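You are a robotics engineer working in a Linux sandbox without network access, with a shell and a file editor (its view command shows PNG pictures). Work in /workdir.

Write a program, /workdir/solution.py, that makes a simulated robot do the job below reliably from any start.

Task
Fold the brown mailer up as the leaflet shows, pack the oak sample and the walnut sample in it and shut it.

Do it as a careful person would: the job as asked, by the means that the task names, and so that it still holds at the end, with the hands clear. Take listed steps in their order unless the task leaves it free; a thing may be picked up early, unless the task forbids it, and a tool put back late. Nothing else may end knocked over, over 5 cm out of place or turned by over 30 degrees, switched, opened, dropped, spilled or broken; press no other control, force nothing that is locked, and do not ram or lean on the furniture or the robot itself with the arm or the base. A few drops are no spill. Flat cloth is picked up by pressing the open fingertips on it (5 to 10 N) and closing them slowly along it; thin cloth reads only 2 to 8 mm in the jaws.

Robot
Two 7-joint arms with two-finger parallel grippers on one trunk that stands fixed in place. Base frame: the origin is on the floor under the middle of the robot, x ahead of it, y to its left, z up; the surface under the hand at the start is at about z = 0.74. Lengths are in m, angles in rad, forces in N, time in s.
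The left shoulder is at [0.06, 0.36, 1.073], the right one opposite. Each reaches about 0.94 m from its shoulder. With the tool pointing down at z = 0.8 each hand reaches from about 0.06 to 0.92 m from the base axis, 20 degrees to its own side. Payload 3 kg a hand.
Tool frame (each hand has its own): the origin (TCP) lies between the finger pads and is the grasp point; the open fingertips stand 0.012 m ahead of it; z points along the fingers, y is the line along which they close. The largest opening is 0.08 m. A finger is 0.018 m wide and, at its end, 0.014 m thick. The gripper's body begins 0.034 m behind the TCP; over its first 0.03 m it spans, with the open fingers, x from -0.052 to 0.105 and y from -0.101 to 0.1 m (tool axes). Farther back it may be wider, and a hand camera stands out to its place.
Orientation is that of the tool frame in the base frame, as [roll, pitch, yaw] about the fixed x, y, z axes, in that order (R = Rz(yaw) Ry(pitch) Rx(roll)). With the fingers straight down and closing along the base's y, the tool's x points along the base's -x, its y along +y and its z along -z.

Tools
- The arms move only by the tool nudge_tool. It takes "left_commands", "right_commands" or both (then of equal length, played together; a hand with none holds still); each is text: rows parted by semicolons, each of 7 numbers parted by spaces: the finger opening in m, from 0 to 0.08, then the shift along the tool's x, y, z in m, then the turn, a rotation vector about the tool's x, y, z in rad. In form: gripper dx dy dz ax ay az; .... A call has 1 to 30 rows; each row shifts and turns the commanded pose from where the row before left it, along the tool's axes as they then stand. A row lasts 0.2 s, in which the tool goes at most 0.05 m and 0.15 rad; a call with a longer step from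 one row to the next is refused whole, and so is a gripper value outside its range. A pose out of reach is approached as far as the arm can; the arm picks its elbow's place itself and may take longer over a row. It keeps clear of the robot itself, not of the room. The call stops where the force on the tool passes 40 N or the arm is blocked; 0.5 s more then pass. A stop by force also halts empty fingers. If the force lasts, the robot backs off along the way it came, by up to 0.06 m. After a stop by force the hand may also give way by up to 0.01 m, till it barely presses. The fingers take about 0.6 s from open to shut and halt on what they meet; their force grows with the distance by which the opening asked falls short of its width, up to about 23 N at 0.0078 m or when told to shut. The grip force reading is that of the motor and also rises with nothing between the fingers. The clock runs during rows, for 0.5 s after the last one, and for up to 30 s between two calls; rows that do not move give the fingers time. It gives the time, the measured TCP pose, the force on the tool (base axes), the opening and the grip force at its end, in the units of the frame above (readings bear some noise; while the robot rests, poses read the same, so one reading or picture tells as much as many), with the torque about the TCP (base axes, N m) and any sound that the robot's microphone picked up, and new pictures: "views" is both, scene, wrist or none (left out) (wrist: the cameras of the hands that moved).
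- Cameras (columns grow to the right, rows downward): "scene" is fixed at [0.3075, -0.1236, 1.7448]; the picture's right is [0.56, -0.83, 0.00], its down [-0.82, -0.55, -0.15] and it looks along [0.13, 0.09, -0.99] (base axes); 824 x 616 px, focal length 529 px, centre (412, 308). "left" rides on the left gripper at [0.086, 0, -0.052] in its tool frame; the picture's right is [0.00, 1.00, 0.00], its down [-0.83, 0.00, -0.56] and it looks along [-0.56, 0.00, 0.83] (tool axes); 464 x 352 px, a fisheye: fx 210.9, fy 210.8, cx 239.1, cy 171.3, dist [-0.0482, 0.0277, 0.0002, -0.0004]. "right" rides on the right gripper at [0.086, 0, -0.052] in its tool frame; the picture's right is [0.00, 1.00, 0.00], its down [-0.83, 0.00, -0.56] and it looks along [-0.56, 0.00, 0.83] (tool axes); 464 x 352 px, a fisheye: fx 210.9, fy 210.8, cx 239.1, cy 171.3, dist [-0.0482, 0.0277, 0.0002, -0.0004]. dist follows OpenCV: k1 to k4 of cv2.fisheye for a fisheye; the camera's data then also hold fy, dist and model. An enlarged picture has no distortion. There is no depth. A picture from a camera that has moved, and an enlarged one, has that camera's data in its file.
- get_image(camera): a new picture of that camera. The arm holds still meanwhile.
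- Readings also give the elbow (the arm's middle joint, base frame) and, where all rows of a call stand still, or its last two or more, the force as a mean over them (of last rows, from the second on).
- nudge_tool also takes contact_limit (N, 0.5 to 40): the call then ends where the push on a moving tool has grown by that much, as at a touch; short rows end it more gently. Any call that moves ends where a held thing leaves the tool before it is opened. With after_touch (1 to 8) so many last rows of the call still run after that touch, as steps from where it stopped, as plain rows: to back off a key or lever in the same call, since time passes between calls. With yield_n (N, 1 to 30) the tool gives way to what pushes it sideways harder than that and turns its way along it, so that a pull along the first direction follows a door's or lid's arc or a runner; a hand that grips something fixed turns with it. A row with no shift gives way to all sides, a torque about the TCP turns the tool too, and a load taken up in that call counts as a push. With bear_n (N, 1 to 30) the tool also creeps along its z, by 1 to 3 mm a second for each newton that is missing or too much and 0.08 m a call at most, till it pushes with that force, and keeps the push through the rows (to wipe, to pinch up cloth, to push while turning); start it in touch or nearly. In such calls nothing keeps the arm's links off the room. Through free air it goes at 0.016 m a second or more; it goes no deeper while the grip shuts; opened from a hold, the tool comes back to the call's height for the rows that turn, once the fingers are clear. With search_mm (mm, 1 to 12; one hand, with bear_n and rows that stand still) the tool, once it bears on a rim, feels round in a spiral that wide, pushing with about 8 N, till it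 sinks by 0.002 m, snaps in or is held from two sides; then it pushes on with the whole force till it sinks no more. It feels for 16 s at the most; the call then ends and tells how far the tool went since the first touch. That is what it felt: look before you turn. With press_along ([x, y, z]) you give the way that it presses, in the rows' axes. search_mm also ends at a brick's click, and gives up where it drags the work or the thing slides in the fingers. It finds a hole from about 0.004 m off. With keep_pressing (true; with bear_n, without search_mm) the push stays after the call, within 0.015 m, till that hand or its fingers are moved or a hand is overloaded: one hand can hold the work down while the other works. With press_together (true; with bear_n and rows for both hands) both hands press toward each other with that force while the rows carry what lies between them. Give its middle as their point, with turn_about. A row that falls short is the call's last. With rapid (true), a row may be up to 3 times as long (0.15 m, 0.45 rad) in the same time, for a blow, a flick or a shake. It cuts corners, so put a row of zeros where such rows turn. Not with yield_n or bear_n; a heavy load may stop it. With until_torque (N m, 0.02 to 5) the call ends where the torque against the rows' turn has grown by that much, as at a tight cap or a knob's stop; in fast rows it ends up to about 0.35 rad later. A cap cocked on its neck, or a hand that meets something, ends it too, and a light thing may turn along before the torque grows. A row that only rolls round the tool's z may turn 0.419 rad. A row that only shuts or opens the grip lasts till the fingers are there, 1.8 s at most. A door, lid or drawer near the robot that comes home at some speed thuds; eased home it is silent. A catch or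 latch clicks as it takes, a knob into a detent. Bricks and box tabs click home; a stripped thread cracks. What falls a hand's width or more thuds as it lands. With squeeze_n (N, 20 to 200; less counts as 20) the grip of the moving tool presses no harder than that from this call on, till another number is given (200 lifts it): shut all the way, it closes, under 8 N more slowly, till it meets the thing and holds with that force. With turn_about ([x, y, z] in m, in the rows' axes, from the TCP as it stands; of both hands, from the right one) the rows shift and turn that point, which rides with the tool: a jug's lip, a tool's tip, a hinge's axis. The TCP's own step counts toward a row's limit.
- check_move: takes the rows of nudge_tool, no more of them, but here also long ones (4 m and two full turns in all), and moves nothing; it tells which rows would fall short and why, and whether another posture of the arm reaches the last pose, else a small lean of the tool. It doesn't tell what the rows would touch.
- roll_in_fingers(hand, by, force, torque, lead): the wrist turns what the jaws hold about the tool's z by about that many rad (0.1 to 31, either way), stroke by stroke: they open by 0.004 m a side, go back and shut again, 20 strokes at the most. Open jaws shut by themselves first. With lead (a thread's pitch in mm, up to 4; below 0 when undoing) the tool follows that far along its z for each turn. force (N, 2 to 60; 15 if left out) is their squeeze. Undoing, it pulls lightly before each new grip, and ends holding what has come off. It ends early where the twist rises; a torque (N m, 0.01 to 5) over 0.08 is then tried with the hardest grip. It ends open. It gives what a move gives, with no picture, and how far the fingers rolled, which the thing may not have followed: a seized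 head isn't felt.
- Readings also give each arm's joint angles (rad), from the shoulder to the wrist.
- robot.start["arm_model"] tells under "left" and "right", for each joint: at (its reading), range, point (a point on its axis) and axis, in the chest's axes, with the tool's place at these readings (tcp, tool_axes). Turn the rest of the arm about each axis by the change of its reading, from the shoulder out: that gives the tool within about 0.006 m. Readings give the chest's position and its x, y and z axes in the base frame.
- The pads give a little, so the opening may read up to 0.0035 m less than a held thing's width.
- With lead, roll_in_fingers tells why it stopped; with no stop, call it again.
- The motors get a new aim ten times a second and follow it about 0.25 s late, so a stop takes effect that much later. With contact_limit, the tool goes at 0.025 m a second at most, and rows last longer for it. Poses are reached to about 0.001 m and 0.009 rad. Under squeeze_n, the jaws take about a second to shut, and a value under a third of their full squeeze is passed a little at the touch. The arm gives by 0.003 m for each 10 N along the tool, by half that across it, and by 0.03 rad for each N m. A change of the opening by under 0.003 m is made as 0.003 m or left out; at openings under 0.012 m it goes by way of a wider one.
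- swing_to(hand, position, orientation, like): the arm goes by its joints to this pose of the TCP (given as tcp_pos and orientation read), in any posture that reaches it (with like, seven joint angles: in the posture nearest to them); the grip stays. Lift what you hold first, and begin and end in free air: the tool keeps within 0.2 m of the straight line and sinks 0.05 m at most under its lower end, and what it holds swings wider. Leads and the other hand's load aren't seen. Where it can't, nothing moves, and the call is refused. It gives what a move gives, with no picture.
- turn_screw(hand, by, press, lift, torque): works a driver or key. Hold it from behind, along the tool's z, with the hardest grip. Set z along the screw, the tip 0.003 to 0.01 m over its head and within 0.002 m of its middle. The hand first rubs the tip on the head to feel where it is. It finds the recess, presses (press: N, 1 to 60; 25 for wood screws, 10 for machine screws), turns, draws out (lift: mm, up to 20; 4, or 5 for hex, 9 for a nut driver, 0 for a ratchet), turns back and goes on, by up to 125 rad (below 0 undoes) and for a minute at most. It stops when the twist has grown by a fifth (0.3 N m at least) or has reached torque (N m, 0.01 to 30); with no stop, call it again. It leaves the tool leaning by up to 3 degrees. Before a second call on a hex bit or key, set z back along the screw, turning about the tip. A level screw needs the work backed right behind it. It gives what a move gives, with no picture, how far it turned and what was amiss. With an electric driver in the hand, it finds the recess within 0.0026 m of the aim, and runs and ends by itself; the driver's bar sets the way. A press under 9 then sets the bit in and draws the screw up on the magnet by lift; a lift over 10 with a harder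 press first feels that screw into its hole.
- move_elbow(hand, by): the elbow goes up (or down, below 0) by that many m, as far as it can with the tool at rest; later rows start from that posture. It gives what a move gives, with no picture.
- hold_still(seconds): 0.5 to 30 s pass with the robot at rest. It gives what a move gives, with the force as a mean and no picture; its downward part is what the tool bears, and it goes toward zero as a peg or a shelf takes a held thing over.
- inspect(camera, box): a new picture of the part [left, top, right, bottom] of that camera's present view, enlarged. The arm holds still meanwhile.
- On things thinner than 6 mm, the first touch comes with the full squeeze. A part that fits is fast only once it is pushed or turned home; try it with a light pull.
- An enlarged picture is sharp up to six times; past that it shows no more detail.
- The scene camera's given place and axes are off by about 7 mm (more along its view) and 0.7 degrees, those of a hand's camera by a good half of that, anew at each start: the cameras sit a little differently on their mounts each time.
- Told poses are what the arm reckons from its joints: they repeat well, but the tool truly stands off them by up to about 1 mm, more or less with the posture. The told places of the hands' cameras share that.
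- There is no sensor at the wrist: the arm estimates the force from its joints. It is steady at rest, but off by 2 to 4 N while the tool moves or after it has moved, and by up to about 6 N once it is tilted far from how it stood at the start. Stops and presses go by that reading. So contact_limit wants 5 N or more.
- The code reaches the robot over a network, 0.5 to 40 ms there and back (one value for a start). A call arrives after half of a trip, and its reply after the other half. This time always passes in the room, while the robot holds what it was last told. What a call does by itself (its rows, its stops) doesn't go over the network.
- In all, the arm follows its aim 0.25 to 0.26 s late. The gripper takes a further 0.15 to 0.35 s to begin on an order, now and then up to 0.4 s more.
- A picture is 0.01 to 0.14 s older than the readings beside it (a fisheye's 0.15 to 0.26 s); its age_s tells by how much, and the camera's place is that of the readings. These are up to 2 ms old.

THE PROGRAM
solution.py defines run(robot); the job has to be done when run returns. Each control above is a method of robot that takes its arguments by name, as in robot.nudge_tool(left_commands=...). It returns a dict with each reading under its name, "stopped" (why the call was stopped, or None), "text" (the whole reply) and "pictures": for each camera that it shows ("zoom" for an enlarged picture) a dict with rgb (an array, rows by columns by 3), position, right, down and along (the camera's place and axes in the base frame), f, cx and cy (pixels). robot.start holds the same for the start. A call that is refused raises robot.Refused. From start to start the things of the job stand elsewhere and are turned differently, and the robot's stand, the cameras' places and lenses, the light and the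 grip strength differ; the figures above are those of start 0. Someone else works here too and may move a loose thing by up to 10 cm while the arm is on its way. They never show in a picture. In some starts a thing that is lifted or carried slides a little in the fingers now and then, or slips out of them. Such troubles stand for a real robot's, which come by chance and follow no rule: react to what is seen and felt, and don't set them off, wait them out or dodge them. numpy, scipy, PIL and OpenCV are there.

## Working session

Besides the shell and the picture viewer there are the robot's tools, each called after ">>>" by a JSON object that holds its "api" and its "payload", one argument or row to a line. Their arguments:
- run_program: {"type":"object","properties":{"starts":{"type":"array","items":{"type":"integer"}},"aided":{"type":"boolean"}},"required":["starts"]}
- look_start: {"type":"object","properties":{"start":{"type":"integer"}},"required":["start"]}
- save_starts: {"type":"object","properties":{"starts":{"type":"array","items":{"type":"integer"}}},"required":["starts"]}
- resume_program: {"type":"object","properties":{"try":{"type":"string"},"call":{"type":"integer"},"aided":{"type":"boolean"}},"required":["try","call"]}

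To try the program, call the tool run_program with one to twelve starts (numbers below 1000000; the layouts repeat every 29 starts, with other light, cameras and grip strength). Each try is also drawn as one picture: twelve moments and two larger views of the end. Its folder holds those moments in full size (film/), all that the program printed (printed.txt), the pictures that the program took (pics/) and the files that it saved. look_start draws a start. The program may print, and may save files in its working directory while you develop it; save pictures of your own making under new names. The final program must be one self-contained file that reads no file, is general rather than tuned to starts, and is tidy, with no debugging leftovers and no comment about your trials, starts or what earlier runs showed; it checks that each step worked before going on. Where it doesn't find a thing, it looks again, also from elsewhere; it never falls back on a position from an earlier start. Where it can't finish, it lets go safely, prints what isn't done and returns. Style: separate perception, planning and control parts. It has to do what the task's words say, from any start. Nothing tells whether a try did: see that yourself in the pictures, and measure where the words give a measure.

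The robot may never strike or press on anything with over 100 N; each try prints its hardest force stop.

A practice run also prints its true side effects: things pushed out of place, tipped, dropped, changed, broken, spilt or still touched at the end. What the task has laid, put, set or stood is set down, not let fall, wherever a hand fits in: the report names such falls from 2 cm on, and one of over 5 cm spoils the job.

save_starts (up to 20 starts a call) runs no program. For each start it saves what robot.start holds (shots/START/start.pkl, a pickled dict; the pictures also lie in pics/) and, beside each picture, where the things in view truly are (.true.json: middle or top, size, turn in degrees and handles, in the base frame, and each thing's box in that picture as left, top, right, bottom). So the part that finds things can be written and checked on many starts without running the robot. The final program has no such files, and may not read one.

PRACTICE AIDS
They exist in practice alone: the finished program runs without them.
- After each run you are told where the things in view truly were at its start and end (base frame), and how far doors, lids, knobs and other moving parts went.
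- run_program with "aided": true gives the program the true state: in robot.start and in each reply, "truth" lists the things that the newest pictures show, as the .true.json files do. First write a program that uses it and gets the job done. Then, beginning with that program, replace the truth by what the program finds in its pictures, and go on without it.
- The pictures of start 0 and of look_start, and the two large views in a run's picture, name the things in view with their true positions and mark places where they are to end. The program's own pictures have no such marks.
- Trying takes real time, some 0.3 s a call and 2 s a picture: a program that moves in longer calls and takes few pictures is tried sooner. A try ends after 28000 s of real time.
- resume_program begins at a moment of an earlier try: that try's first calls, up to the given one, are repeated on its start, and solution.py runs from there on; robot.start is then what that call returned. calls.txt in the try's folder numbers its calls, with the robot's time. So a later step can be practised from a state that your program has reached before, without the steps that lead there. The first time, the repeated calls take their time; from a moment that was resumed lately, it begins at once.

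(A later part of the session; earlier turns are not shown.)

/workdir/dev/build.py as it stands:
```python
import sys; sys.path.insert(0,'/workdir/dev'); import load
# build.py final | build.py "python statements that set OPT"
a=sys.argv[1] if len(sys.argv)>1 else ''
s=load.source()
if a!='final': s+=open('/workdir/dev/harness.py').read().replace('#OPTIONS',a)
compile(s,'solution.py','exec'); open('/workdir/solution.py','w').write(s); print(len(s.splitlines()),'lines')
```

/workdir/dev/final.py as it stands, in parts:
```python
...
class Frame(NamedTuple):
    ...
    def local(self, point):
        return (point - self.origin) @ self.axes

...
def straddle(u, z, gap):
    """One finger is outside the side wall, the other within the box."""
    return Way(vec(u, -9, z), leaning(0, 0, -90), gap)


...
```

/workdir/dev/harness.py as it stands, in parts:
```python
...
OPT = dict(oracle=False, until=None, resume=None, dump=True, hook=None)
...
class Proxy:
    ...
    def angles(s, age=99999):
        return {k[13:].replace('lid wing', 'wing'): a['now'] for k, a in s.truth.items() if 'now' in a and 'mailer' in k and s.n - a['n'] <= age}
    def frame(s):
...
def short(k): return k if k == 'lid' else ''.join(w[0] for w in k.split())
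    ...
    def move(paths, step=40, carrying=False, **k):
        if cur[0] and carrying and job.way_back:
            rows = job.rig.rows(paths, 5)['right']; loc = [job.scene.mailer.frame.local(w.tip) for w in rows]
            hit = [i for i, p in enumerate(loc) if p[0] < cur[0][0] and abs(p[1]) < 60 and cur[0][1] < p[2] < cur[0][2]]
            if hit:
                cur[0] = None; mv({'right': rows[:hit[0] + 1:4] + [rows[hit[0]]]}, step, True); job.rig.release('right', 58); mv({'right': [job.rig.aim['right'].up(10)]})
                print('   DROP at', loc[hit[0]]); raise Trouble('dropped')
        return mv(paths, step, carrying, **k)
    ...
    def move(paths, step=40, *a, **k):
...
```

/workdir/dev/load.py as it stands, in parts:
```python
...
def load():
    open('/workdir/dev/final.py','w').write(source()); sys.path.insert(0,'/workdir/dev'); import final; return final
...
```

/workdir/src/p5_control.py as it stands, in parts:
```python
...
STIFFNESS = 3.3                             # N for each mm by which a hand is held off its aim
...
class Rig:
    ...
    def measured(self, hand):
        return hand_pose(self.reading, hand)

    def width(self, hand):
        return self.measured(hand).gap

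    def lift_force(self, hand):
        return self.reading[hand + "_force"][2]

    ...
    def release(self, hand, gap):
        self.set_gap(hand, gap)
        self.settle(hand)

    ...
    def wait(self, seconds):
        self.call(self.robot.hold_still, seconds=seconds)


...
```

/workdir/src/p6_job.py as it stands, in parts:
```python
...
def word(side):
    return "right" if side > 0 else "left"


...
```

```bash
cd /workdir && sed -n 281,560p src/p6*.py; cat dev/harness.py
```

```text
        hands.move([start], step=2)
        hands.move([back_hook(a, 2) for a in (0, 1, 2, 3, 5)], step=4)
        hands.move([back_hook(a, ramp(a, (5, 12), (2, 0)), ramp(a, (5, 20), (11, 15)), ramp(a, (7, 20), (36, 14)))
                    for a in (7, 9, 11, 13, 15, 18, 21, 24)], step=10)
        hands.move([back_pinch(24, 14)] + [back_pinch(24)] * 3)
        if self.rig.width(hands.worker) < 1:
            raise Trouble("the tuck flap is not between the jaws")
        hands.move([back_pinch(a) for a in span(27, 108, 4)], step=18)
        hands.move([back_pinch(a) for a in span(100, 58, 7)], step=30)
        hands.move([back_pinch(58, 30)] * 3 + [back_pinch(58, 30).up(45)])
        hands.move([back_push(36, -20).up(80), back_push(36, -20)])
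        hands.move([back_push(a) for a in span(40, 100, 5)], step=15)
        hands.move([back_push(a) for a in span(104, 132, 4)], step=12)
        hands.move([back_push(a) for a in span(134, 148, 2)], step=4)
        self.rig.wait(8)
        hands.move([*(back_push(a) for a in span(143, 84, 8)), back_push(84).shifted(0, 10, 50)], step=25)
        hands.move(hold=[hold.up(25)])
        self.scene.expect({"lid": 13, "tuck flap": 2})

    def fold_ears(self, side):
        self.keep_at(self.box_place)
        hands, start, hold = self.hands, back_ear(0).shifted(v=11), side_hold(172)
        hands.enter(side, [start.shifted(60, 0, 40), start.shifted(60, 0, 10)], [hold.up(40), hold.up(9)],
                    [*map(back_ear, (0, 45, 90, 146)), front_ear(0), front_ear(148)])
        self.look_again()
        self.in_doubt = [f"{word(side)} back ear", f"{word(side)} front ear"]
        hands.press(hold, 27)
        hands.move([start.shifted(25), start, *(back_ear(a) for a in span(0, 90, 7.5))], step=15)
        hands.move([back_ear(a) for a in span(100, 146, 8)], step=10)
        self.rig.wait(6)
        start, turned = front_ear(0).shifted(v=-14), back_ear(90)
        hands.move([back_ear(130), back_ear(110), turned, turned.shifted(18), turned.shifted(18, -15, 50),
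                    start.up(55), start, front_ear(0)], step=25)
        hands.move([front_ear(a) for a in span(7.5, 148, 7.5)], step=10)
        self.rig.wait(6)
        hands.move([*(front_ear(a) for a in span(135, 75, 15)), front_ear(75).shifted(15), front_ear(70).shifted(20, 0, 50)],
                   step=20)
        hands.move([front_ear(70).shifted(100, 0, 100)], [hold.up(20)])

    def enter_at_wall(self, side, u, lean, work, later):
        """Bring the worker to the start of its path, and hold the front wall with the other hand."""
        grip = wall_grip(u, 37, 89, lean, 30).on_side(-1)
        near = grip.back(50).shifted(v=-45)
        self.hands.enter(side, work, [near.up(30), near], later)
        self.look_again()
        self.hands.take_wall(grip)

    def lock_side_wall(self, side):
        if self.rig.clicks < self.clicks_due.setdefault(side, self.rig.clicks + 2):
            self.roll_side_wall(side)
        self.in_doubt = []
        self.scene.expect({f"{word(side)} {name}": angle for name, angle in LOCKED_SIDE.items()})
        self.scene.expect({"front wall": 89, "back wall": 88 if side > 0 else 90, "lid": 9})
        self.confirm({})

    def roll_side_wall(self, side):
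        self.keep_at(self.box_place)
        hands, start = self.hands, side_lip(0, -8)
        outer, top, inner = self.in_doubt = [f"{word(side)} {name}" for name in ("outer wall", "wall top", "inner wall")]
        later = [start, *map(side_lift, (15, 50, 90)), straddle(90, 23, 0)]
        if side > 0:
            self.enter_at_wall(side, 45, 22, [lid_nudge(115).up(45)], later)
            self.straighten_back_wall()
            hands.move([start.up(150), start.up(30), start.up(9)])
        else:
            self.enter_at_wall(side, 45, 22, [start.up(40), start.up(9)], later)
        hands.move([start.up(2), start.up(-.8)], step=2)
        hands.move([side_lip(0, 6).up(-.8)], step=3)
        hands.move([side_lip(a, ramp(a, (15, 50), (6, 2))) for a in span(0, 56, 3)], step=4)
        hands.move([*(side_lip(a, 1) for a in span(50, 26, 6)), side_lip(22, -10), side_lift(0).shifted(14)], step=6)
        hands.move([side_lift(a) for a in span(0, 40, 3)], step=7)
        hands.move([side_lift(a) for a in span(44, 90, 4)], step=12)
        self.scene.expect({outer: 72, top: 55, inner: 12})
        self.scene.read(self.scene.look([hands.worker]), outer)
        if self.scene.mailer.angle(outer) < 50:
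            raise Trouble("the side wall did not come up")
        hands.move([side_roll(a) for a in span(50, 90, 10)], step=10)
        hands.move([straddle(78, 58, 60), straddle(78, 50, 60)], step=6)
        hands.move([straddle(96 - gap / 2, z, gap) for z, gap in ((46, 50), (40, 50), (35, 44), (30, 44), (26, 38), (22, 38))],
                   step=6)
        hands.move([straddle(95 - gap / 2, 22, gap) for gap in (30, 30, 22, 22, 14, 14)])
        self.scene.expect({outer: 90, top: 78, inner: 100, "back wall": 87, "front wall": 89})
        self.seat_side_wall(side)
        hands.leave_wall()

    def straighten_back_wall(self):
        """Push the upright lid forward, so that the back ears lie level under the side walls."""
        self.hands.move([lid_nudge(115), lid_nudge(80)], step=20)
        self.hands.move([lid_nudge(42)], step=8)
        self.hands.move([lid_nudge(60), lid_nudge(70).up(45), lid_nudge(70).shifted(170, 0, 45)])

    def seat_side_wall(self, side):
        """Squeeze the double wall to bring its tabs over their slots; then ease the grip and push them home."""
        hands, rig, goal = self.hands, self.rig, self.clicks_due[side]
        for gap, dwell in [(0, 2), (12, 1), (0, 4), (12, 2), (0, 8), (12, 2), (0, 8)]:
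            z = 23
            hands.move([straddle(90, z, gap)] * 5)
            idle = rig.lift_force(hands.worker)
            while z > 4 and rig.clicks < goal and rig.lift_force(hands.worker) - idle < 23:
                z -= min(4, (28 + idle - rig.lift_force(hands.worker)) / STIFFNESS)
                hands.move([straddle(90, z, gap)], step=2)
            rig.wait(dwell)
            hands.move([straddle(90, 21, gap)], step=4)
            rig.release(hands.worker, 12)
            if rig.clicks >= goal:
                break
        hands.move([straddle(90, 23, 30)] * 3 + [straddle(90, 120, 30)])
        if rig.clicks < goal:
            raise Trouble("the tabs did not click")

    def fold_wing(self, side):
        self.keep_at(self.box_place)
        hands, start = self.hands, wing_push(0, 22)
        self.enter_at_wall(side, 5, 10, [start.back(50).up(30), start.back(50)], [*map(wing_push, (0, 90, 153))])
        self.in_doubt = [f"{word(side)} wing"]
        hands.move([start.back(40), start, wing_push(0)], step=20)
        hands.move([wing_push(a) for a in span(4, 153, 5)], step=6)
        self.rig.wait(7)
        hands.move([*(wing_push(a) for a in span(147, 76, 8)), wing_push(76).back(45)], step=12)
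        hands.leave_wall()

    def shut_lid(self):
        self.keep_at(self.box_place)
        hands, start = self.hands, tuck_press(9, 0)
        hands.enter(1, [start.up(50), start.up(30), start.up(8)],
                    [BACK_STOP.shifted(*shift) for shift in ((-70, 30, 80), (-15, 20, 15), (0, 8, 0))],
                    [tuck_fork(35, 115, 0, 35), lid_press(69), lid_press(93)], elbow=.6)
        self.look_again()
        self.in_doubt = ["lid", "tuck flap"]
        hands.move(hold=[BACK_STOP], step=4)

        def crease(angle):
            return tuck_press(ramp(angle, (0, 8, 20, 70), (9, 12, 14, 16)), angle)

        hands.move([start.up(5), start.up(-1.5)], step=2)
        hands.move([crease(a).up(-1.5) for a in span(4, 118, 4)], step=6)
        self.rig.wait(5)
        hands.move([*(crease(a) for a in span(112, 58, 8)), crease(58).up(15)], step=12)
        forks = [(13, 68, 0, 50), (16, 76, 0, 48), (20, 88, 0, 46), (27, 100, 0, 42), (35, 115, 0, 35),
                 (45, 115, 11, 35), (55, 115, 21, 35), (61, 115, 27, 35), (68, 115, 32, 35)]
        hands.move([tuck_fork(*forks[0]).up(25), tuck_fork(*forks[0]).up(8)])
        hands.move([tuck_fork(*fork) for fork in between(forks, 3)], step=6)
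        hands.move([lid_press(69, gap) for gap in (42, 48, 54, 60, 66, 66)])
        hands.move([lid_press(a) for a in span(71, 93, 2)], step=4)
        self.rig.wait(5)
        hands.move([lid_press(90).up(10), lid_press(90).up(150)], [BACK_STOP.shifted(v=10), BACK_STOP.shifted(-100, 40, 100)],
                   step=20)
        self.scene.expect({"tuck flap": 89})

    # ---------------------------------------------------------------- the samples

    def pick_up(self, sample, offset):
        """Shut the right hand's jaws on a sample, and give that pose."""
        grip = sample_grip(sample.frame, None, offset)
        self.hands.assign(1)
        self.hands.swing("right", grip.up(SAFE_HEIGHT - 40), [grip], .5)
        self.scene.samples = []
        for z in (130, 45, 16):
            self.rig.move({"right": [grip.up(z)]}, step=30)
            before, sample = sample, follow(sample, self.scene.look(["right"]))
            if not sample or before.frame.distance(sample.frame) > 12:
                raise Trouble("the sample has moved")
            grip = sample_grip(sample.frame, grip, offset)
        self.rig.move({"right": [grip.up(16)]})
        if self.rig.feel("right", grip, 5):
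            raise Trouble("a finger came down on something")
        self.rig.set_gap("right", 0)
        if not self.holds_sample():
            raise Trouble("the sample is not between the jaws")
        self.way_back = [grip.grip(0)]
        return grip.grip(0)

    def holds_sample(self):
        return 46 < self.rig.width("right") < 52 and self.rig.aim["right"].gap == 0

    def carry(self, ways, step=25):
        """Carry the held sample through poses in the base frame."""
        self.way_back += self.rig.rows({"right": ways}, step)["right"]
        self.rig.move({"right": ways}, step, carrying=True)
        if not self.holds_sample():
            raise Trouble("the sample has slipped out")

    def set_down(self, way):
        self.rig.feel("right", way, 5, carrying=True)
        self.way_back = []
        self.rig.release("right", 64)
        self.rig.move({"right": [self.rig.aim["right"].up(30)]}, step=15)

    def put_back(self):
        """Carry a sample that is still held back to where it lay, by the way that it came."""
        ways, self.way_back, tip = self.way_back, [], self.rig.measured("right").tip
        if ways and self.holds_sample():
            reached = np.argmin([np.linalg.norm(way.tip - tip) for way in ways])
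            self.rig.move({"right": [*ways[reached:0:-1], ways[0].up(10)]}, carrying=True)
            self.set_down(ways[0])
        elif ways:
            self.lost_at = self.scene.mailer.frame.local(tip)

    def choose_sample(self):
        """The sample nearest to the box, within easy reach and with the box out of the hand's way."""
        for _ in range(3):
            self.survey(self.loose)
            frame = self.scene.mailer.frame
            sample = min(self.scene.samples, key=lambda found: found.frame.distance(frame))
            outline = self.hands.arms["right"].outline(sample_grip(sample.frame), .5)
            place = choose_packing_place(self.bench, self.scene.samples, outline, frame)
            if not self.is_near(place, 12, 6):
                self.keep_at(place, 0)
            elif stretch(sample.frame.origin) > FAR_REACH:
                self.set_aside(sample, swept(BOX_SITE.low, [place]))
            else:
                return sample
        raise Trouble("the sample lies too close to the mailer")

    def measure_grip(self, views):
        """How far the held sample's middle is from where it should be, in the mailer's frame."""
        hand = self.rig.measured("right")
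        usual = Frame(hand.tip - GRIP_OFFSET * hand.axes[:, 0] * (1, 1, 0) - GRIP_HEIGHT * Z, self.scene.mailer.frame.yaw + 90)
        seen = follow(Thing(SAMPLE, usual), views)
        if not seen or seen.frame.distance(usual) > 12:
            raise Trouble("the sample has slid in the jaws")
        return (seen.frame.origin - usual.origin) @ self.scene.mailer.frame.axes

    def pack_sample(self, remaining):
        if self.lost_at is not None and abs(self.lost_at[:2]).max() < 140:
            self.trace_sample()
        self.lost_at = None
        if self.loose > remaining:
            self.insert(self.choose_sample())
        self.confirm({})

    def trace_sample(self):
        """A sample that slipped out over the mailer is inside, unless it shows when the mailer is drawn aside."""
        self.keep_at(place_of(self.scene.mailer.frame) + (0, 60, 0), 0)
        views = [view for ways in LOOKOUTS[::-1] for view in self.look_from(ways)]
        if not self.scene.find_samples(views, self.loose):
            self.loose, self.slot = self.loose - 1, -30 * np.sign(self.lost_at[0])

    def insert(self, sample):
        hands, u = self.hands, self.slot

        def spots(*places):
            return [hands.placed(sample_carry(*place)) for place in places]

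        hands.give_way(self.scene.mailer.frame.origin[1])
        grip = self.pick_up(sample, GRIP_OFFSET)
        self.carry([grip.up(8), grip.up(CARRY_HEIGHT - GRIP_HEIGHT)], 15)
        out = hands.here("right").shifted(max(255 - hands.here("right").tip[0], 0))
        self.carry([hands.placed(out), *spots((255, -50, CARRY_HEIGHT), (215, -50, CARRY_HEIGHT))])
        self.look_again(25)
        v = -25 - self.measure_grip(self.scene.look(["right"]))[1]
        self.carry(spots((190, v - 12, 84), (160, v - 10, 84), (100, v - 1, 84), (u, v, 84)), 30)
        self.rig.feel("right", *spots((u, v, 24)), 6, carrying=True)
        z = hands.here("right").tip[2]
        if z > 42:
            self.slot = -u
            raise Trouble("the sample came down on something")
        self.carry(spots((u, v + 8, z - 1.5)), 8)
        self.way_back, self.loose, self.slot = [], self.loose - 1, -u
        self.rig.release("right", 56)
        hands.move([sample_carry(u, -22, 70, 56), sample_carry(u, -70, 130, 56)], step=25)


def run(robot):
    Job(robot).run()


# ---------------------------------------------------------------- development harness
import pickle, time, sys, os
np.set_printoptions(precision=1, suppress=True, linewidth=200)
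OPT = dict(oracle=False, until=None, resume=None, dump=True, hook=None)
#OPTIONS
T0 = time.time()
class Proxy:
    def __init__(s, robot):
        s.r = robot; s.start = robot.start; s.Refused = robot.Refused; s.n = 0; s.truth = {}; s.t = 0; s.note(robot.start)
    def note(s, r):
        t = r.get('truth') or []
        if isinstance(t, dict): t = t.get('things', t)
        for a in t: s.truth[a['name']] = dict(a, n=s.n)
        s.t = r.get('time', s.t)
    def __getattr__(s, k):
        f = getattr(s.r, k)
        def g(**kw):
            if k == 'nudge_tool' and OPT.get('split') and OPT['split'][0] <= s.n <= OPT['split'][1] and 'contact_limit' not in kw and not kw.get('_'):
                rows = {a: b.split(';') for a, b in kw.items() if a.endswith('commands')}; m = OPT['split'][2]; txt = ''
                for i in range(0, len(list(rows.values())[0]), m):
                    r = g(**{**kw, **{a: ';'.join(b[i:i + m]) for a, b in rows.items()}, '_': 1, 'views': OPT.get('views', 'wrist')}); txt += r['text'] + '\n'
                    fr = s.job.scene.mailer.frame
                    print('    ', s.n, *['%s %s F%s' % (h[0], fr.local(hand_pose(r, h).tip), np.array(r[h + '_force']) @ fr.axes) for h in HANDS], ' '.join('%s=%.0f' % (short(q), a) for q, a in sorted(s.angles(0).items()) if abs(a) > 1))
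                    if r['stopped']: break
                return dict(r, text=txt)
            kw.pop('_', 0)
            r = f(**kw); s.n += 1; s.note(r)
            if r.get('stopped') and 'as much as' not in r['stopped'] and 'left the tool' not in r['stopped'] or 'out of reach' in r['text']:
                fr = s.job.scene.mailer.frame
                print('   stop', s.n, (r['stopped'] or '')[:90], *['%s %s F%s q%s' % (h[0], fr.local(hand_pose(r, h).tip), np.array(r[h + '_force']) @ fr.axes, np.array(r[h + '_joint angles'])) for h in HANDS])
            elif r.get('stopped') and 'left the tool' in r['stopped'] and s.job.way_back: print('   lost', s.n, r['stopped'][:90])
            odd = [l for l in r['text'].split('\n') if not l.startswith(('time', 'left_', 'right_', 'chest', 'left joints', 'right joints', 'truth', 'stops so', 'stopped'))]
            if odd and k != 'get_image' and not r.get('stopped'): print('   note', s.n, ' | '.join(odd)[:200])
            return r
        return g
    def angles(s, age=99999):
        return {k[13:].replace('lid wing', 'wing'): a['now'] for k, a in s.truth.items() if 'now' in a and 'mailer' in k and s.n - a['n'] <= age}
    def frame(s):
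        m = s.truth.get('brown mailer')
        if not m: return None
        a = [(0, 0)]; b = [m['centre'][:2]]
        for k, p in MAILER.panels.items():
            t = s.truth.get('brown mailer ' + k.replace(' wing', ' lid wing'))
            if t and s.n - t['n'] < 3 and p.pivot and (p.parent == 'base' or t['pivot'][2] < .7425):
                v = {'ear': 87.8 * np.sign(p.outline[0][1]), 'ing': 170.8}.get(k[-3:], p.pivot[1]); a.append((p.pivot[0], v)); b.append(t['pivot'][:2])
        a = np.array(a, float); b = np.array(b) * 1e3; yaw = m['yaw']
        if len(a) > 2:
            A = a - a.mean(0); B = b - b.mean(0); yaw = np.degrees(np.arctan2((A[:, 0] * B[:, 1] - A[:, 1] * B[:, 0]).sum(), (A * B).sum()))
        return Frame(vec(*(b.mean(0) - rotation(Z, yaw)[:2, :2] @ a.mean(0)), 740.3), yaw)
def short(k): return k if k == 'lid' else ''.join(w[0] for w in k.split())
def pack(views): return [({k: v for k, v in w.picture.items() if k != 'truth'}, np.r_[w.camera.shift, w.camera.tilt], w.camera.tint.copy(), tuple(w.hand)) for w in views]
def drop_hook(job, P, plan):
    """plan: list of (u, z) thresholds or None, one for each insertion"""
    mv, ins, cur = job.rig.move, job.insert, [None]
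    def insert(s):
        cur[0] = plan.pop(0) if plan else None; return ins(s)
    def move(paths, step=40, carrying=False, **k):
        if cur[0] and carrying and job.way_back:
            rows = job.rig.rows(paths, 5)['right']; loc = [job.scene.mailer.frame.local(w.tip) for w in rows]
            hit = [i for i, p in enumerate(loc) if p[0] < cur[0][0] and abs(p[1]) < 60 and cur[0][1] < p[2] < cur[0][2]]
            if hit:
                cur[0] = None; mv({'right': rows[:hit[0] + 1:4] + [rows[hit[0]]]}, step, True); job.rig.release('right', 58); mv({'right': [job.rig.aim['right'].up(10)]})
                print('   DROP at', loc[hit[0]]); raise Trouble('dropped')
        return mv(paths, step, carrying, **k)
    job.rig.move, job.insert = move, insert
def fault_hook(job, P, share, seed=None):
    """abort the first attempt of some steps at a random move"""
    rng = np.random.default_rng(seed or int(abs(P.start['left_tcp_pos'][0] * 1e5 + P.start['left_tcp_pos'][1] * 1e7)))
    mv, att, left = job.rig.move, job.attempt, [None]
    counts = dict([('make', 9), ('lay', 6), ('fold the front', 12), ('raise', 10), ('fold the back', 16), ('fold the right e', 9), ('fold the left e', 9), ('roll', 24), ('pack', 13), ('fold', 12), ('shut', 10)])
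    def attempt(title, step):
        n = next((c for k, c in counts.items() if title.startswith(k)), 0)
        left[0] = int(rng.integers(1, n + 1)) if n and rng.random() < share and any(title.startswith(k) for k in OPT.get('only', [''])) else None
        return att(title, step)
    def move(paths, step=40, *a, **k):
        if left[0] is not None:
            left[0] -= 1
            if left[0] <= 0 and 'contact_limit' not in k:
                left[0] = None; rows = job.rig.rows(paths, step); n = len(next(iter(rows.values()))); m = int(rng.integers(1, n + 1))
                mv({h: w[:m] for h, w in rows.items()}, 45, *a, **k)
                for h in HANDS: job.rig.settle(h)
                import traceback; fr = [f for f in traceback.extract_stack() if f.name not in ('move', 'press', 'carry', 'set_gap', 'release')][-1]
                print('   FAULT', P.n, fr.name, (fr.line or str(fr.lineno))[:70], 'row %d/%d' % (m, n)); raise Trouble('injected')
        return mv(paths, step, *a, **k)
    job.rig.move, job.attempt = move, attempt
def run(robot):
    P = Proxy(robot)
    if OPT['resume']:
        S = pickle.load(open(OPT['resume'], 'rb')); P.start = {**S['start'], **robot.start}; P.n = S['n']; P.truth = S['truth']
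    job = P.job = Job(P); sc = job.scene; cur = ['']; skip = 0
    if OPT['resume']:
        skip = S['index']; sc.mailer = Thing(MAILER, Frame(*S['frame']), S['angles']); sc.samples = [Thing(SAMPLE, Frame(*f)) for f in S['samples']]
        for h in HANDS: m, sc.cameras[h].tint = OPT.get('cams', S['cams'])[h]; sc.cameras[h].shift, sc.cameras[h].tilt = np.array(m[:3]), np.array(m[3:]); job.rig.aim[h] = Way(*S['aim'][h])
        job.bench = Bench.__new__(Bench); job.bench.__dict__.update(S['bench']); job.__dict__.update(S['job'])
    look = sc.look
    def logged_look(hands=HANDS):
        v = look(hands); f = P.frame()
        if OPT['dump']: pickle.dump(dict(views=pack(v), truth=dict(P.truth), n=P.n, frame=f and tuple(f), angles=P.angles(), fresh=P.angles(2), step=cur[0], est=(tuple(sc.mailer.frame), sc.mailer.angles)), open('look_%03d.pkl' % P.n, 'wb'))
        if OPT['oracle']: sc.expect({k: a for k, a in P.angles(2).items() if k in MAILER.panels})
        return v
    sc.look = logged_look
    def err():
        f = P.frame()
        return '' if f is None else 'err %s %.1f' % (f.local(sc.mailer.frame.origin), wrap(sc.mailer.frame.yaw - f.yaw))
    fm = sc.follow_mailer
    def logged_follow(views, *a, **k):
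        ok = fm(views, *a, **k); sp = support(sc.mailer, views); f = P.frame()
        if OPT.get('verbose', 1) or not ok or sp < .72 or (f and f.distance(sc.mailer.frame) > 2.5): print('   follow', P.n, ok, 'sup %.2f' % sp, err())
        return ok
    sc.follow_mailer = logged_follow
    global follow
    fo = follow
    def logged_f(thing, views, *a, **k):
        r = fo(thing, views, *a, **k)
        if thing.shape is SAMPLE:
            t = r or fit(thing, views); best = min([(np.linalg.norm(t.frame.origin[:2] - np.array(q['centre'][:2]) * 1e3), k, q) for k, q in P.truth.items() if 'sample' in k] or [(0, '', dict(centre=[0, 0], yaw=0))], key=lambda z: z[0])
            if OPT.get('verbose', 1) or not r or best[0] > 4: print('   sample', P.n, bool(r), 'sup %.2f' % support(t, views), best[1][:3], t.frame.origin[:2] - np.array(best[2]['centre'][:2]) * 1e3, '%.1f' % wrap(t.frame.yaw - best[2]['yaw'], 90))
        elif not r: print('   (fit sup %.2f)' % support(fit(thing, views), views))
        return r
    follow = logged_f
    rd = sc.read
    def logged_read(views, *hinges):
        for hinge in hinges:
            rd(views, hinge); got = sc.mailer.angle(hinge); true = P.angles().get(hinge)
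            if OPT.get('verbose', 1) or true is None or abs(got - true) > 7: print('   read', P.n, hinge, '%.0f' % got, 'true', true, '' if hinge in P.angles(2) else '(old)')
            if OPT['oracle'] and hinge in P.angles(2): sc.expect({hinge: true})
    sc.read = logged_read
    steps = list(job.steps()); job.steps = lambda: steps[skip:]; att = job.attempt; index = [skip]
    def logged_attempt(title, *a):
        cur[0] = title; ok = att(title, *a); index[0] += 1
        print('%s n%d t%.0f real%.0f %s at %s %s |' % (title, P.n, P.t, time.time() - T0, ok, place_of(sc.mailer.frame), err()), ' '.join('%s=%.0f' % (short(k), a) for k, a in sorted(P.angles().items()) if abs(a) > 1))
        if title.startswith(('pack', 'shut')) and P.frame(): print('   samples', *['%s %s %.0f' % (k[:3], sc.mailer.frame.local(np.array(q['centre']) * 1e3), wrap(q['yaw'] - sc.mailer.frame.yaw - 90, 180)) for k, q in P.truth.items() if 'sample' in k])
        if title.startswith('choose'): print('   places', job.flat_place, job.box_place, [place_of(s.frame) for s in sc.samples])
        if title.startswith('calib'): print('   mounts', *[np.r_[c.shift, c.tilt] * (1, 1, 1, 1e3, 1e3, 1e3) for c in sc.cameras.values()], 'z', sc.height)
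        sys.stdout.flush()
        if ok: pickle.dump(dict(start={k: P.start[k] for k in ('arm_model', 'chest axes', 'chest position')}, n=P.n, truth=P.truth, index=index[0], frame=tuple(sc.mailer.frame), angles=sc.mailer.angles,
            samples=[tuple(s.frame) for s in sc.samples], cams={h: (np.r_[c.shift, c.tilt], c.tint) for h, c in sc.cameras.items()}, aim={h: tuple(w) for h, w in job.rig.aim.items()}, bench=job.bench.__dict__ if job.bench else {},
            job={k: v for k, v in job.__dict__.items() if isinstance(v, (int, float, bool, np.ndarray, list, set, dict))}), open('state_%03d.pkl' % P.n, 'wb'))
        if OPT['until'] and title.startswith(OPT['until']): raise SystemExit
        return ok
    job.attempt = logged_attempt
    if OPT['hook']: OPT['hook'](job, P)
    if OPT.get('drops'): drop_hook(job, P, OPT['drops'])
    if OPT.get('faults'): fault_hook(job, P, OPT['faults'], OPT.get('seed'))
    try: job.run()
    except SystemExit: pass
```

```bash
cd /workdir && grep -h "roll the\|^shut\|note" runs/095_start11/printed.txt | cut -c1-260; echo; for s in 0 1 5 6 7 8 9 10 11 13 14 15; do grep -h "^shut" runs/097_start$s/printed.txt | cut -d'|' -f2; done; ls runs/097_start0; sed -n 195,260p runs/097_start0/calls.txt | cut -c1-110
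```

```text
Could not roll the right wall in: stopped in row 2 (left hand): the force on the tool passed its limit at 40 N (the readings are from after the stop); the commanded pose is now the measured one
   note 302 heard: click, click
Could not roll the right wall in: the tabs did not click
Could not roll the right wall in: the tabs did not click
Could not roll the right wall in: the tabs did not click
roll the right wall in n543 t930 real2726 False at [514.2  59.6 -92.6] err [-1.5 -0.9 -0.3] -0.0 | bw=88 fw=89 lbe=84 lfe=85 lw=-1 lid=7 rbe=90 rfe=90 riw=91 row=90 rwt=89
Not done: roll the right wall in; roll the left wall in; pack the first sample; pack the second sample; fold the right wing; fold the left wing; shut the lid

 bw=91 fw=89 lbe=90 lfe=90 liw=99 low=90 lwt=80 lw=89 lid=91 rbe=90 rfe=90 riw=99 row=90 rwt=80 rw=90 tf=88
 bw=91 fw=89 lbe=90 lfe=90 liw=96 low=90 lwt=83 lw=89 lid=91 rbe=90 rfe=90 riw=99 row=90 rwt=80 rw=89 tf=88
 bw=91 fw=89 lbe=90 lfe=90 liw=99 low=90 lwt=80 lw=90 lid=91 rbe=90 rfe=90 riw=98 row=90 rwt=82 rw=90 tf=88
 bw=91 fw=89 lbe=90 lfe=90 liw=99 low=90 lwt=80 lw=89 lid=91 rbe=90 rfe=90 riw=98 row=90 rwt=81 rw=90 tf=88
 bw=91 fw=89 lbe=90 lfe=90 liw=99 low=90 lwt=80 lw=90 lid=91 rbe=90 rfe=90 riw=99 row=90 rwt=81 rw=90 tf=88
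 bw=91 fw=89 lbe=90 lfe=90 liw=99 low=90 lwt=80 lw=90 lid=91 rbe=90 rfe=90 riw=100 row=90 rwt=80 rw=89 tf=89
 bw=91 fw=89 lbe=90 lfe=90 liw=86 low=90 lwt=94 lw=89 lid=91 rbe=90 rfe=90 riw=98 row=90 rwt=81 rw=89 tf=88
 bw=91 fw=89 lbe=90 lfe=90 liw=99 low=90 lwt=80 lw=89 lid=91 rbe=90 rfe=90 riw=98 row=90 rwt=81 rw=91 tf=88
 bw=91 fw=89 lbe=90 lfe=90 liw=99 low=90 lwt=81 lw=89 lid=91 rbe=90 rfe=90 riw=99 row=90 rwt=80 rw=89 tf=88
 bw=91 fw=89 lbe=90 lfe=90 liw=99 low=90 lwt=80 lw=89 lid=91 rbe=90 rfe=90 riw=99 row=90 rwt=80 rw=89 tf=88
 bw=91 fw=89 lbe=90 lfe=90 liw=99 low=90 lwt=80 lw=89 lid=91 rbe=90 rfe=90 riw=99 row=90 rwt=81 rw=89 tf=88
 bw=91 fw=89 lbe=90 lfe=90 liw=98 low=90 lwt=82 lw=89 lid=91 rbe=90 rfe=90 riw=99 row=90 rwt=80 rw=91 tf=88
calls.txt
film
film.png
look_006.pkl
look_014.pkl
look_021.pkl
look_025.pkl
look_029.pkl
look_035.pkl
look_040.pkl
look_045.pkl
look_049.pkl
look_052.pkl
look_055.pkl
look_067.pkl
look_073.pkl
look_083.pkl
look_089.pkl
look_104.pkl
look_110.pkl
look_121.pkl
look_127.pkl
look_147.pkl
look_153.pkl
look_162.pkl
look_168.pkl
look_182.pkl
look_188.pkl
look_202.pkl
look_208.pkl
look_223.pkl
look_240.pkl
look_246.pkl
look_257.pkl
look_274.pkl
look_279.pkl
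look_284.pkl
look_287.pkl
look_290.pkl
look_298.pkl
look_300.pkl
look_309.pkl
look_314.pkl
look_319.pkl
look_322.pkl
look_325.pkl
look_333.pkl
look_335.pkl
look_344.pkl
look_350.pkl
look_364.pkl
look_370.pkl
look_384.pkl
look_390.pkl
look_406.pkl
pics
printed.txt
solution.py
state_014.pkl
state_029.pkl
state_045.pkl
state_067.pkl
state_083.pkl
state_104.pkl
state_121.pkl
state_147.pkl
state_182.pkl
state_202.pkl
state_240.pkl
state_274.pkl
state_309.pkl
state_344.pkl
state_364.pkl
state_384.pkl
state_406.pkl
195 358.7 s nudge_tool
196 365.3 s hold_still
197 367.6 s nudge_tool
198 368.7 s nudge_tool
199 371.2 s nudge_tool
200 372.3 s hold_still
201 372.3 s get_image
202 372.3 s get_image
203 376.9 s swing_to
204 382.5 s swing_to
205 384.6 s nudge_tool
206 385.7 s hold_still
207 385.7 s get_image
208 385.7 s get_image
209 387.8 s nudge_tool
210 389.5 s nudge_tool
211 390.7 s nudge_tool
212 392.2 s nudge_tool
213 393.7 s nudge_tool
214 396.6 s nudge_tool
215 399.5 s nudge_tool
216 401.2 s nudge_tool
217 402.8 s nudge_tool
218 407.3 s nudge_tool
219 411.5 s nudge_tool
220 416.2 s nudge_tool
221 419.3 s nudge_tool
222 420.4 s hold_still
223 420.4 s get_image
224 422.3 s nudge_tool
225 423.6 s nudge_tool
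226 425.5 s nudge_tool
227 427.8 s nudge_tool
228 429.3 s nudge_tool
229 430.3 s nudge_tool
230 431.2 s nudge_tool
231 433.7 s hold_still
232 434.7 s nudge_tool
233 436.9 s nudge_tool
234 438.6 s nudge_tool
235 441.2 s nudge_tool
236 443.2 s nudge_tool
237 445.9 s nudge_tool
238 447.0 s hold_still
239 447.0 s get_image
240 447.0 s get_image
241 451.8 s swing_to
242 455.4 s swing_to
243 457.6 s nudge_tool
244 458.6 s hold_still
245 458.6 s get_image
246 458.6 s get_image
247 460.7 s nudge_tool
248 462.4 s nudge_tool
249 463.6 s nudge_tool
250 465.3 s nudge_tool
251 466.8 s nudge_tool
252 471.4 s nudge_tool
253 475.6 s nudge_tool
254 480.4 s nudge_tool
255 483.5 s nudge_tool
256 484.6 s hold_still
257 484.6 s get_image
258 486.4 s nudge_tool
259 487.8 s nudge_tool
260 489.7 s nudge_tool
```

```bash
cd /workdir && python3 -c "
import pickle
S=pickle.load(open('runs/097_start0/look_406.pkl','rb'))
for k,v in S['truth'].items(): print(k,{a:b for a,b in v.items() if a not in('box','name','n')})
" | cut -c1-330; ls runs/095_start11 | grep look | tr '\n' ' '; python3 -c "
import pickle,glob
for f in sorted(glob.glob('/workdir/runs/095_start11/look_*.pkl')):
    S=pickle.load(open(f,'rb')); a=S['fresh']
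    if S['n']>280: print(S['n'],{k:round(v) for k,v in a.items() if k.startswith('right') and 'wall' in k})
"; sed -n 285,345p runs/095_start11/calls.txt | tr '\n' ';'
```

```text
brown mailer {'centre': [0.526, 0.039, 0.741], 'size': [0.186, 0.113, 0.003], 'yaw': -93.0, 'tilt': 0, 'foot_top_z': [0.74, 0.743]}
oak sample {'centre': [0.527, 0.009, 0.751], 'size': [0.095, 0.05, 0.017], 'yaw': -3.0, 'tilt': 0, 'foot_top_z': [0.743, 0.76]}
brown mailer inside {'top': [0.53, 0.039, 0.743], 'size': [0.142, 0.086], 'yaw': -93.0}
walnut sample {'centre': [0.533, 0.07, 0.751], 'size': [0.095, 0.05, 0.017], 'yaw': -4.0, 'tilt': 0, 'foot_top_z': [0.743, 0.76]}
brown mailer left lid wing {'centre': [0.53, 0.122, 0.778], 'handles': [[0.52, 0.122, 0.756]], 'moves': 'turns', 'axis': [-1.0, 0.05, -0.04], 'pivot': [0.532, 0.121, 0.8], 'now': 89.0, 'shut_open': [90.0, 0.0]}
brown mailer left back ear {'centre': [0.561, 0.128, 0.77], 'handles': [[0.542, 0.129, 0.766]], 'moves': 'turns', 'axis': [-0.02, 0.0, 1.0], 'pivot': [0.586, 0.126, 0.773], 'now': 89.5, 'shut_open': [90.0, 0.0]}
brown mailer lid {'centre': [0.526, 0.039, 0.8], 'moves': 'turns', 'axis': [-0.05, -1.0, 0.0], 'pivot': [0.581, 0.037, 0.802], 'now': 91.3, 'shut_open': [90.0, 0.0]}
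brown mailer back wall {'centre': [0.582, 0.037, 0.772], 'moves': 'turns', 'axis': [-0.05, -1.0, 0.0], 'pivot': [0.582, 0.037, 0.741], 'now': 91.1, 'shut_open': [90.0, 0.0]}
brown mailer tuck flap {'centre': [0.472, 0.042, 0.771], 'handles': [[0.472, 0.042, 0.752]], 'moves': 'turns', 'axis': [-0.05, -1.0, 0.0], 'pivot': [0.472, 0.042, 0.798], 'now': 88.2, 'shut_open': [90.0, 0.0]}
brown mailer left outer wall {'centre': [0.53, 0.133, 0.772], 'moves': 'turns', 'axis': [1.0, -0.05, 0.0], 'pivot': [0.53, 0.133, 0.741], 'now': 89.6, 'shut_open': [90.0, 0.0]}
brown mailer left wall top {'centre': [0.53, 0.129, 0.803], 'moves': 'turns', 'axis': [1.0, -0.05, 0.0], 'pivot': [0.53, 0.133, 0.803], 'now': 80.5, 'shut_open': [90.0, 0.0]}
brown mailer left inner wall {'centre': [0.53, 0.126, 0.774], 'handles': [[0.53, 0.125, 0.751]], 'moves': 'turns', 'axis': [1.0, -0.05, 0.0], 'pivot': [0.53, 0.126, 0.804], 'now': 98.8, 'shut_open': [90.0, 0.0]}
end bracket {'centre': [0.525, -0.438, 0.757], 'size': [0.076, 0.058, 0.034], 'yaw': 5.0, 'tilt': 0, 'foot_top_z': [0.74, 0.774]}
brown mailer right lid wing {'centre': [0.522, -0.043, 0.778], 'handles': [[0.512, -0.042, 0.756]], 'moves': 'turns', 'axis': [1.0, -0.05, 0.04], 'pivot': [0.524, -0.043, 0.8], 'now': 89.8, 'shut_open': [90.0, 0.0]}
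brown mailer right back ear {'centre': [0.552, -0.052, 0.77], 'handles': [[0.533, -0.051, 0.766]], 'moves': 'turns', 'axis': [0.02, 0.0, -1.0], 'pivot': [0.577, -0.053, 0.773], 'now': 89.5, 'shut_open': [90.0, 0.0]}
brown mailer left front ear {'centre': [0.498, 0.131, 0.771], 'handles': [[0.518, 0.13, 0.767]], 'moves': 'turns', 'axis': [0.01, 0.0, -1.0], 'pivot': [0.473, 0.132, 0.773], 'now': 89.5, 'shut_open': [90.0, 0.0]}
red sanding drum {'centre': [0.543, 0.443, 0.75], 'size': [0.056, 0.056, 0.02], 'yaw': 90.0, 'tilt': 0, 'foot_top_z': [0.74, 0.76]}
chain link {'centre': [0.413, -0.525, 0.757], 'size': [0.088, 0.058, 0.034], 'yaw': 0.0, 'tilt': 0, 'foot_top_z': [0.74, 0.774]}
green polishing drum {'centre': [0.628, 0.483, 0.749], 'size': [0.056, 0.056, 0.018], 'yaw': 90.0, 'tilt': 0, 'foot_top_z': [0.74, 0.758]}
blue sanding drum {'centre': [0.54, 0.543, 0.75], 'size': [0.056, 0.056, 0.02], 'yaw': 90.0, 'tilt': 0, 'foot_top_z': [0.74, 0.76]}
brown mailer right inner wall {'centre': [0.521, -0.047, 0.774], 'handles': [[0.521, -0.046, 0.751]], 'moves': 'turns', 'axis': [-1.0, 0.05, 0.0], 'pivot': [0.521, -0.048, 0.804], 'now': 98.7, 'shut_open': [90.0, 0.0]}
brown mailer right wall top {'centre': [0.521, -0.051, 0.803], 'moves': 'turns', 'axis': [-1.0, 0.05, 0.0], 'pivot': [0.521, -0.054, 0.803], 'now': 80.5, 'shut_open': [90.0, 0.0]}
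brown mailer right outer wall {'centre': [0.521, -0.054, 0.772], 'moves': 'turns', 'axis': [-1.0, 0.05, 0.0], 'pivot': [0.521, -0.054, 0.741], 'now': 89.6, 'shut_open': [90.0, 0.0]}
brown mailer right front ear {'centre': [0.489, -0.049, 0.771], 'handles': [[0.509, -0.05, 0.767]], 'moves': 'turns', 'axis': [-0.01, 0.0, 1.0], 'pivot': [0.464, -0.048, 0.773], 'now': 89.5, 'shut_open': [90.0, 0.0]}
brown mailer front wall {'centre': [0.469, 0.042, 0.772], 'moves': 'turns', 'axis': [0.05, 1.0, 0.0], 'pivot': [0.469, 0.042, 0.741], 'now': 89.3, 'shut_open': [90.0, 0.0]}
knurled screw {'centre': [0.718, 0.503, 0.764], 'size': [0.028, 0.028, 0.037], 'yaw': 90.0, 'tilt': 0, 'foot_top_z': [0.746, 0.783]}
mailer leaflet {'centre': [0.861, 0.013, 0.873], 'size': [0.42, 0.193, 0.265], 'yaw': -87.0, 'tilt': 0, 'foot_top_z': [0.74, 1.005]}
screw stand {'centre': [0.718, 0.473, 0.753], 'size': [0.11, 0.04, 0.026], 'yaw': -90.0, 'tilt': 0, 'foot_top_z': [0.74, 0.766]}
look_006.pkl look_014.pkl look_021.pkl look_025.pkl look_029.pkl look_035.pkl look_040.pkl look_045.pkl look_049.pkl look_052.pkl look_055.pkl look_067.pkl look_071.pkl look_074.pkl look_077.pkl look_089.pkl look_095.pkl look_105.pkl look_111.pkl look_122.pkl look_129.pkl look_145.pkl look_151.pkl look_162.pkl look_168.pkl look_188.pkl look_193.pkl look_202.pkl look_208.pkl look_222.pkl look_228.pkl look_242.pkl look_248.pkl look_263.pkl look_278.pkl look_284.pkl look_299.pkl look_367.pkl look_373.pkl look_388.pkl look_454.pkl look_460.pkl look_475.pkl look_543.pkl 284 {}
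299 {'right outer wall': 90, 'right wall top': 79, 'right inner wall': 100}
367 {'right outer wall': 90, 'right wall top': 89, 'right inner wall': 90}
373 {}
388 {'right outer wall': 90, 'right wall top': 89, 'right inner wall': 90}
454 {'right outer wall': 90, 'right wall top': 89, 'right inner wall': 90}
460 {}
475 {'right outer wall': 90, 'right wall top': 89, 'right inner wall': 90}
543 {'right outer wall': 90, 'right wall top': 89, 'right inner wall': 91}
285 491.4 s nudge_tool;286 493.1 s nudge_tool;287 494.2 s nudge_tool;288 495.7 s nudge_tool;289 497.2 s nudge_tool;290 499.5 s nudge_tool;291 501.6 s nudge_tool;292 503.3 s nudge_tool;293 504.8 s nudge_tool;294 509.3 s nudge_tool;295 513.4 s nudge_tool;296 518.1 s nudge_tool;297 521.2 s nudge_tool;298 522.2 s hold_still;299 522.2 s get_image;300 524.1 s nudge_tool;301 525.4 s nudge_tool;302 527.3 s nudge_tool;303 529.0 s nudge_tool;304 530.5 s nudge_tool;305 531.4 s nudge_tool;306 532.4 s nudge_tool;307 533.3 s nudge_tool;308 534.0 s nudge_tool;309 536.5 s hold_still;310 537.6 s nudge_tool;311 538.9 s nudge_tool;312 540.4 s nudge_tool;313 541.3 s nudge_tool;314 542.4 s nudge_tool;315 543.3 s nudge_tool;316 544.2 s nudge_tool;317 545.8 s hold_still;318 547.1 s nudge_tool;319 548.4 s nudge_tool;320 549.9 s nudge_tool;321 550.8 s nudge_tool;322 551.7 s nudge_tool;323 552.6 s nudge_tool;324 557.1 s hold_still;325 558.2 s nudge_tool;326 559.9 s nudge_tool;327 561.5 s nudge_tool;328 562.4 s nudge_tool;329 563.3 s nudge_tool;330 564.2 s nudge_tool;331 565.1 s nudge_tool;332 567.6 s hold_still;333 568.9 s nudge_tool;334 570.2 s nudge_tool;335 571.7 s nudge_tool;336 572.6 s nudge_tool;337 573.5 s nudge_tool;338 574.4 s nudge_tool;339 575.3 s nudge_tool;340 583.8 s hold_still;341 585.1 s nudge_tool;342 586.5 s nudge_tool;343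 588.0 s nudge_tool;344 588.9 s nudge_tool;345 589.8 s nudge_tool;
```

```bash
cd /workdir && cat > /tmp/hook1.py <<'EOF'
def hk(job, P):
    def seat(side):
        hands, rig, goal = job.hands, job.rig, job.clicks_due[side]
        for gap, dwell in [(0, 2), (12, 1), (12, 10), (12, 10), (0, 10), (0,10), (12, 20)] if side > 0 else [(0, 2), (12, 1), (0, 10), (0, 10), (0, 10), (12,10), (12, 20)]:
            z = 23
            hands.move([straddle(90, z, gap)] * 5)
            idle = rig.lift_force(hands.worker)
            c0 = rig.clicks
            while z > 4 and (rig.clicks < goal or c0 >= goal) and rig.lift_force(hands.worker) - idle < 23:
                z -= min(4, (28 + idle - rig.lift_force(hands.worker)) / STIFFNESS)
                hands.move([straddle(90, z, gap)], step=2)
            rig.wait(dwell)
            f = rig.lift_force(hands.worker) - idle
            zz = job.scene.mailer.frame.local(rig.measured(hands.worker).tip)[2]
            w = rig.width(hands.worker)
            rig.robot.get_image(camera=hands.worker); a0 = {short(k): v for k, v in P.angles(1).items() if word(side) in k and 'wall' in k}
            hands.move([straddle(90, 21, gap)], step=4)
            rig.release(hands.worker, 12)
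            hands.move([straddle(90, 23, 30)] * 3); rig.wait(2)
            rig.robot.get_image(camera=hands.worker)
            print('  seat', gap, dwell, 'z %.1f true %.1f F %.1f w %.1f' % (z, zz, f, w), rig.clicks, a0, {short(k): v for k, v in P.angles(1).items() if word(side) in k and 'wall' in k})
        hands.move([straddle(90, 23, 30)] * 3 + [straddle(90, 120, 30)])
    job.seat_side_wall = seat
OPT.update(verbose=0, until='roll the left', resume='/workdir/runs/097_start0/state_202.pkl', hook=hk)
EOF
python3 dev/build.py "$(cat /tmp/hook1.py)"
```

```text
2093 lines
```

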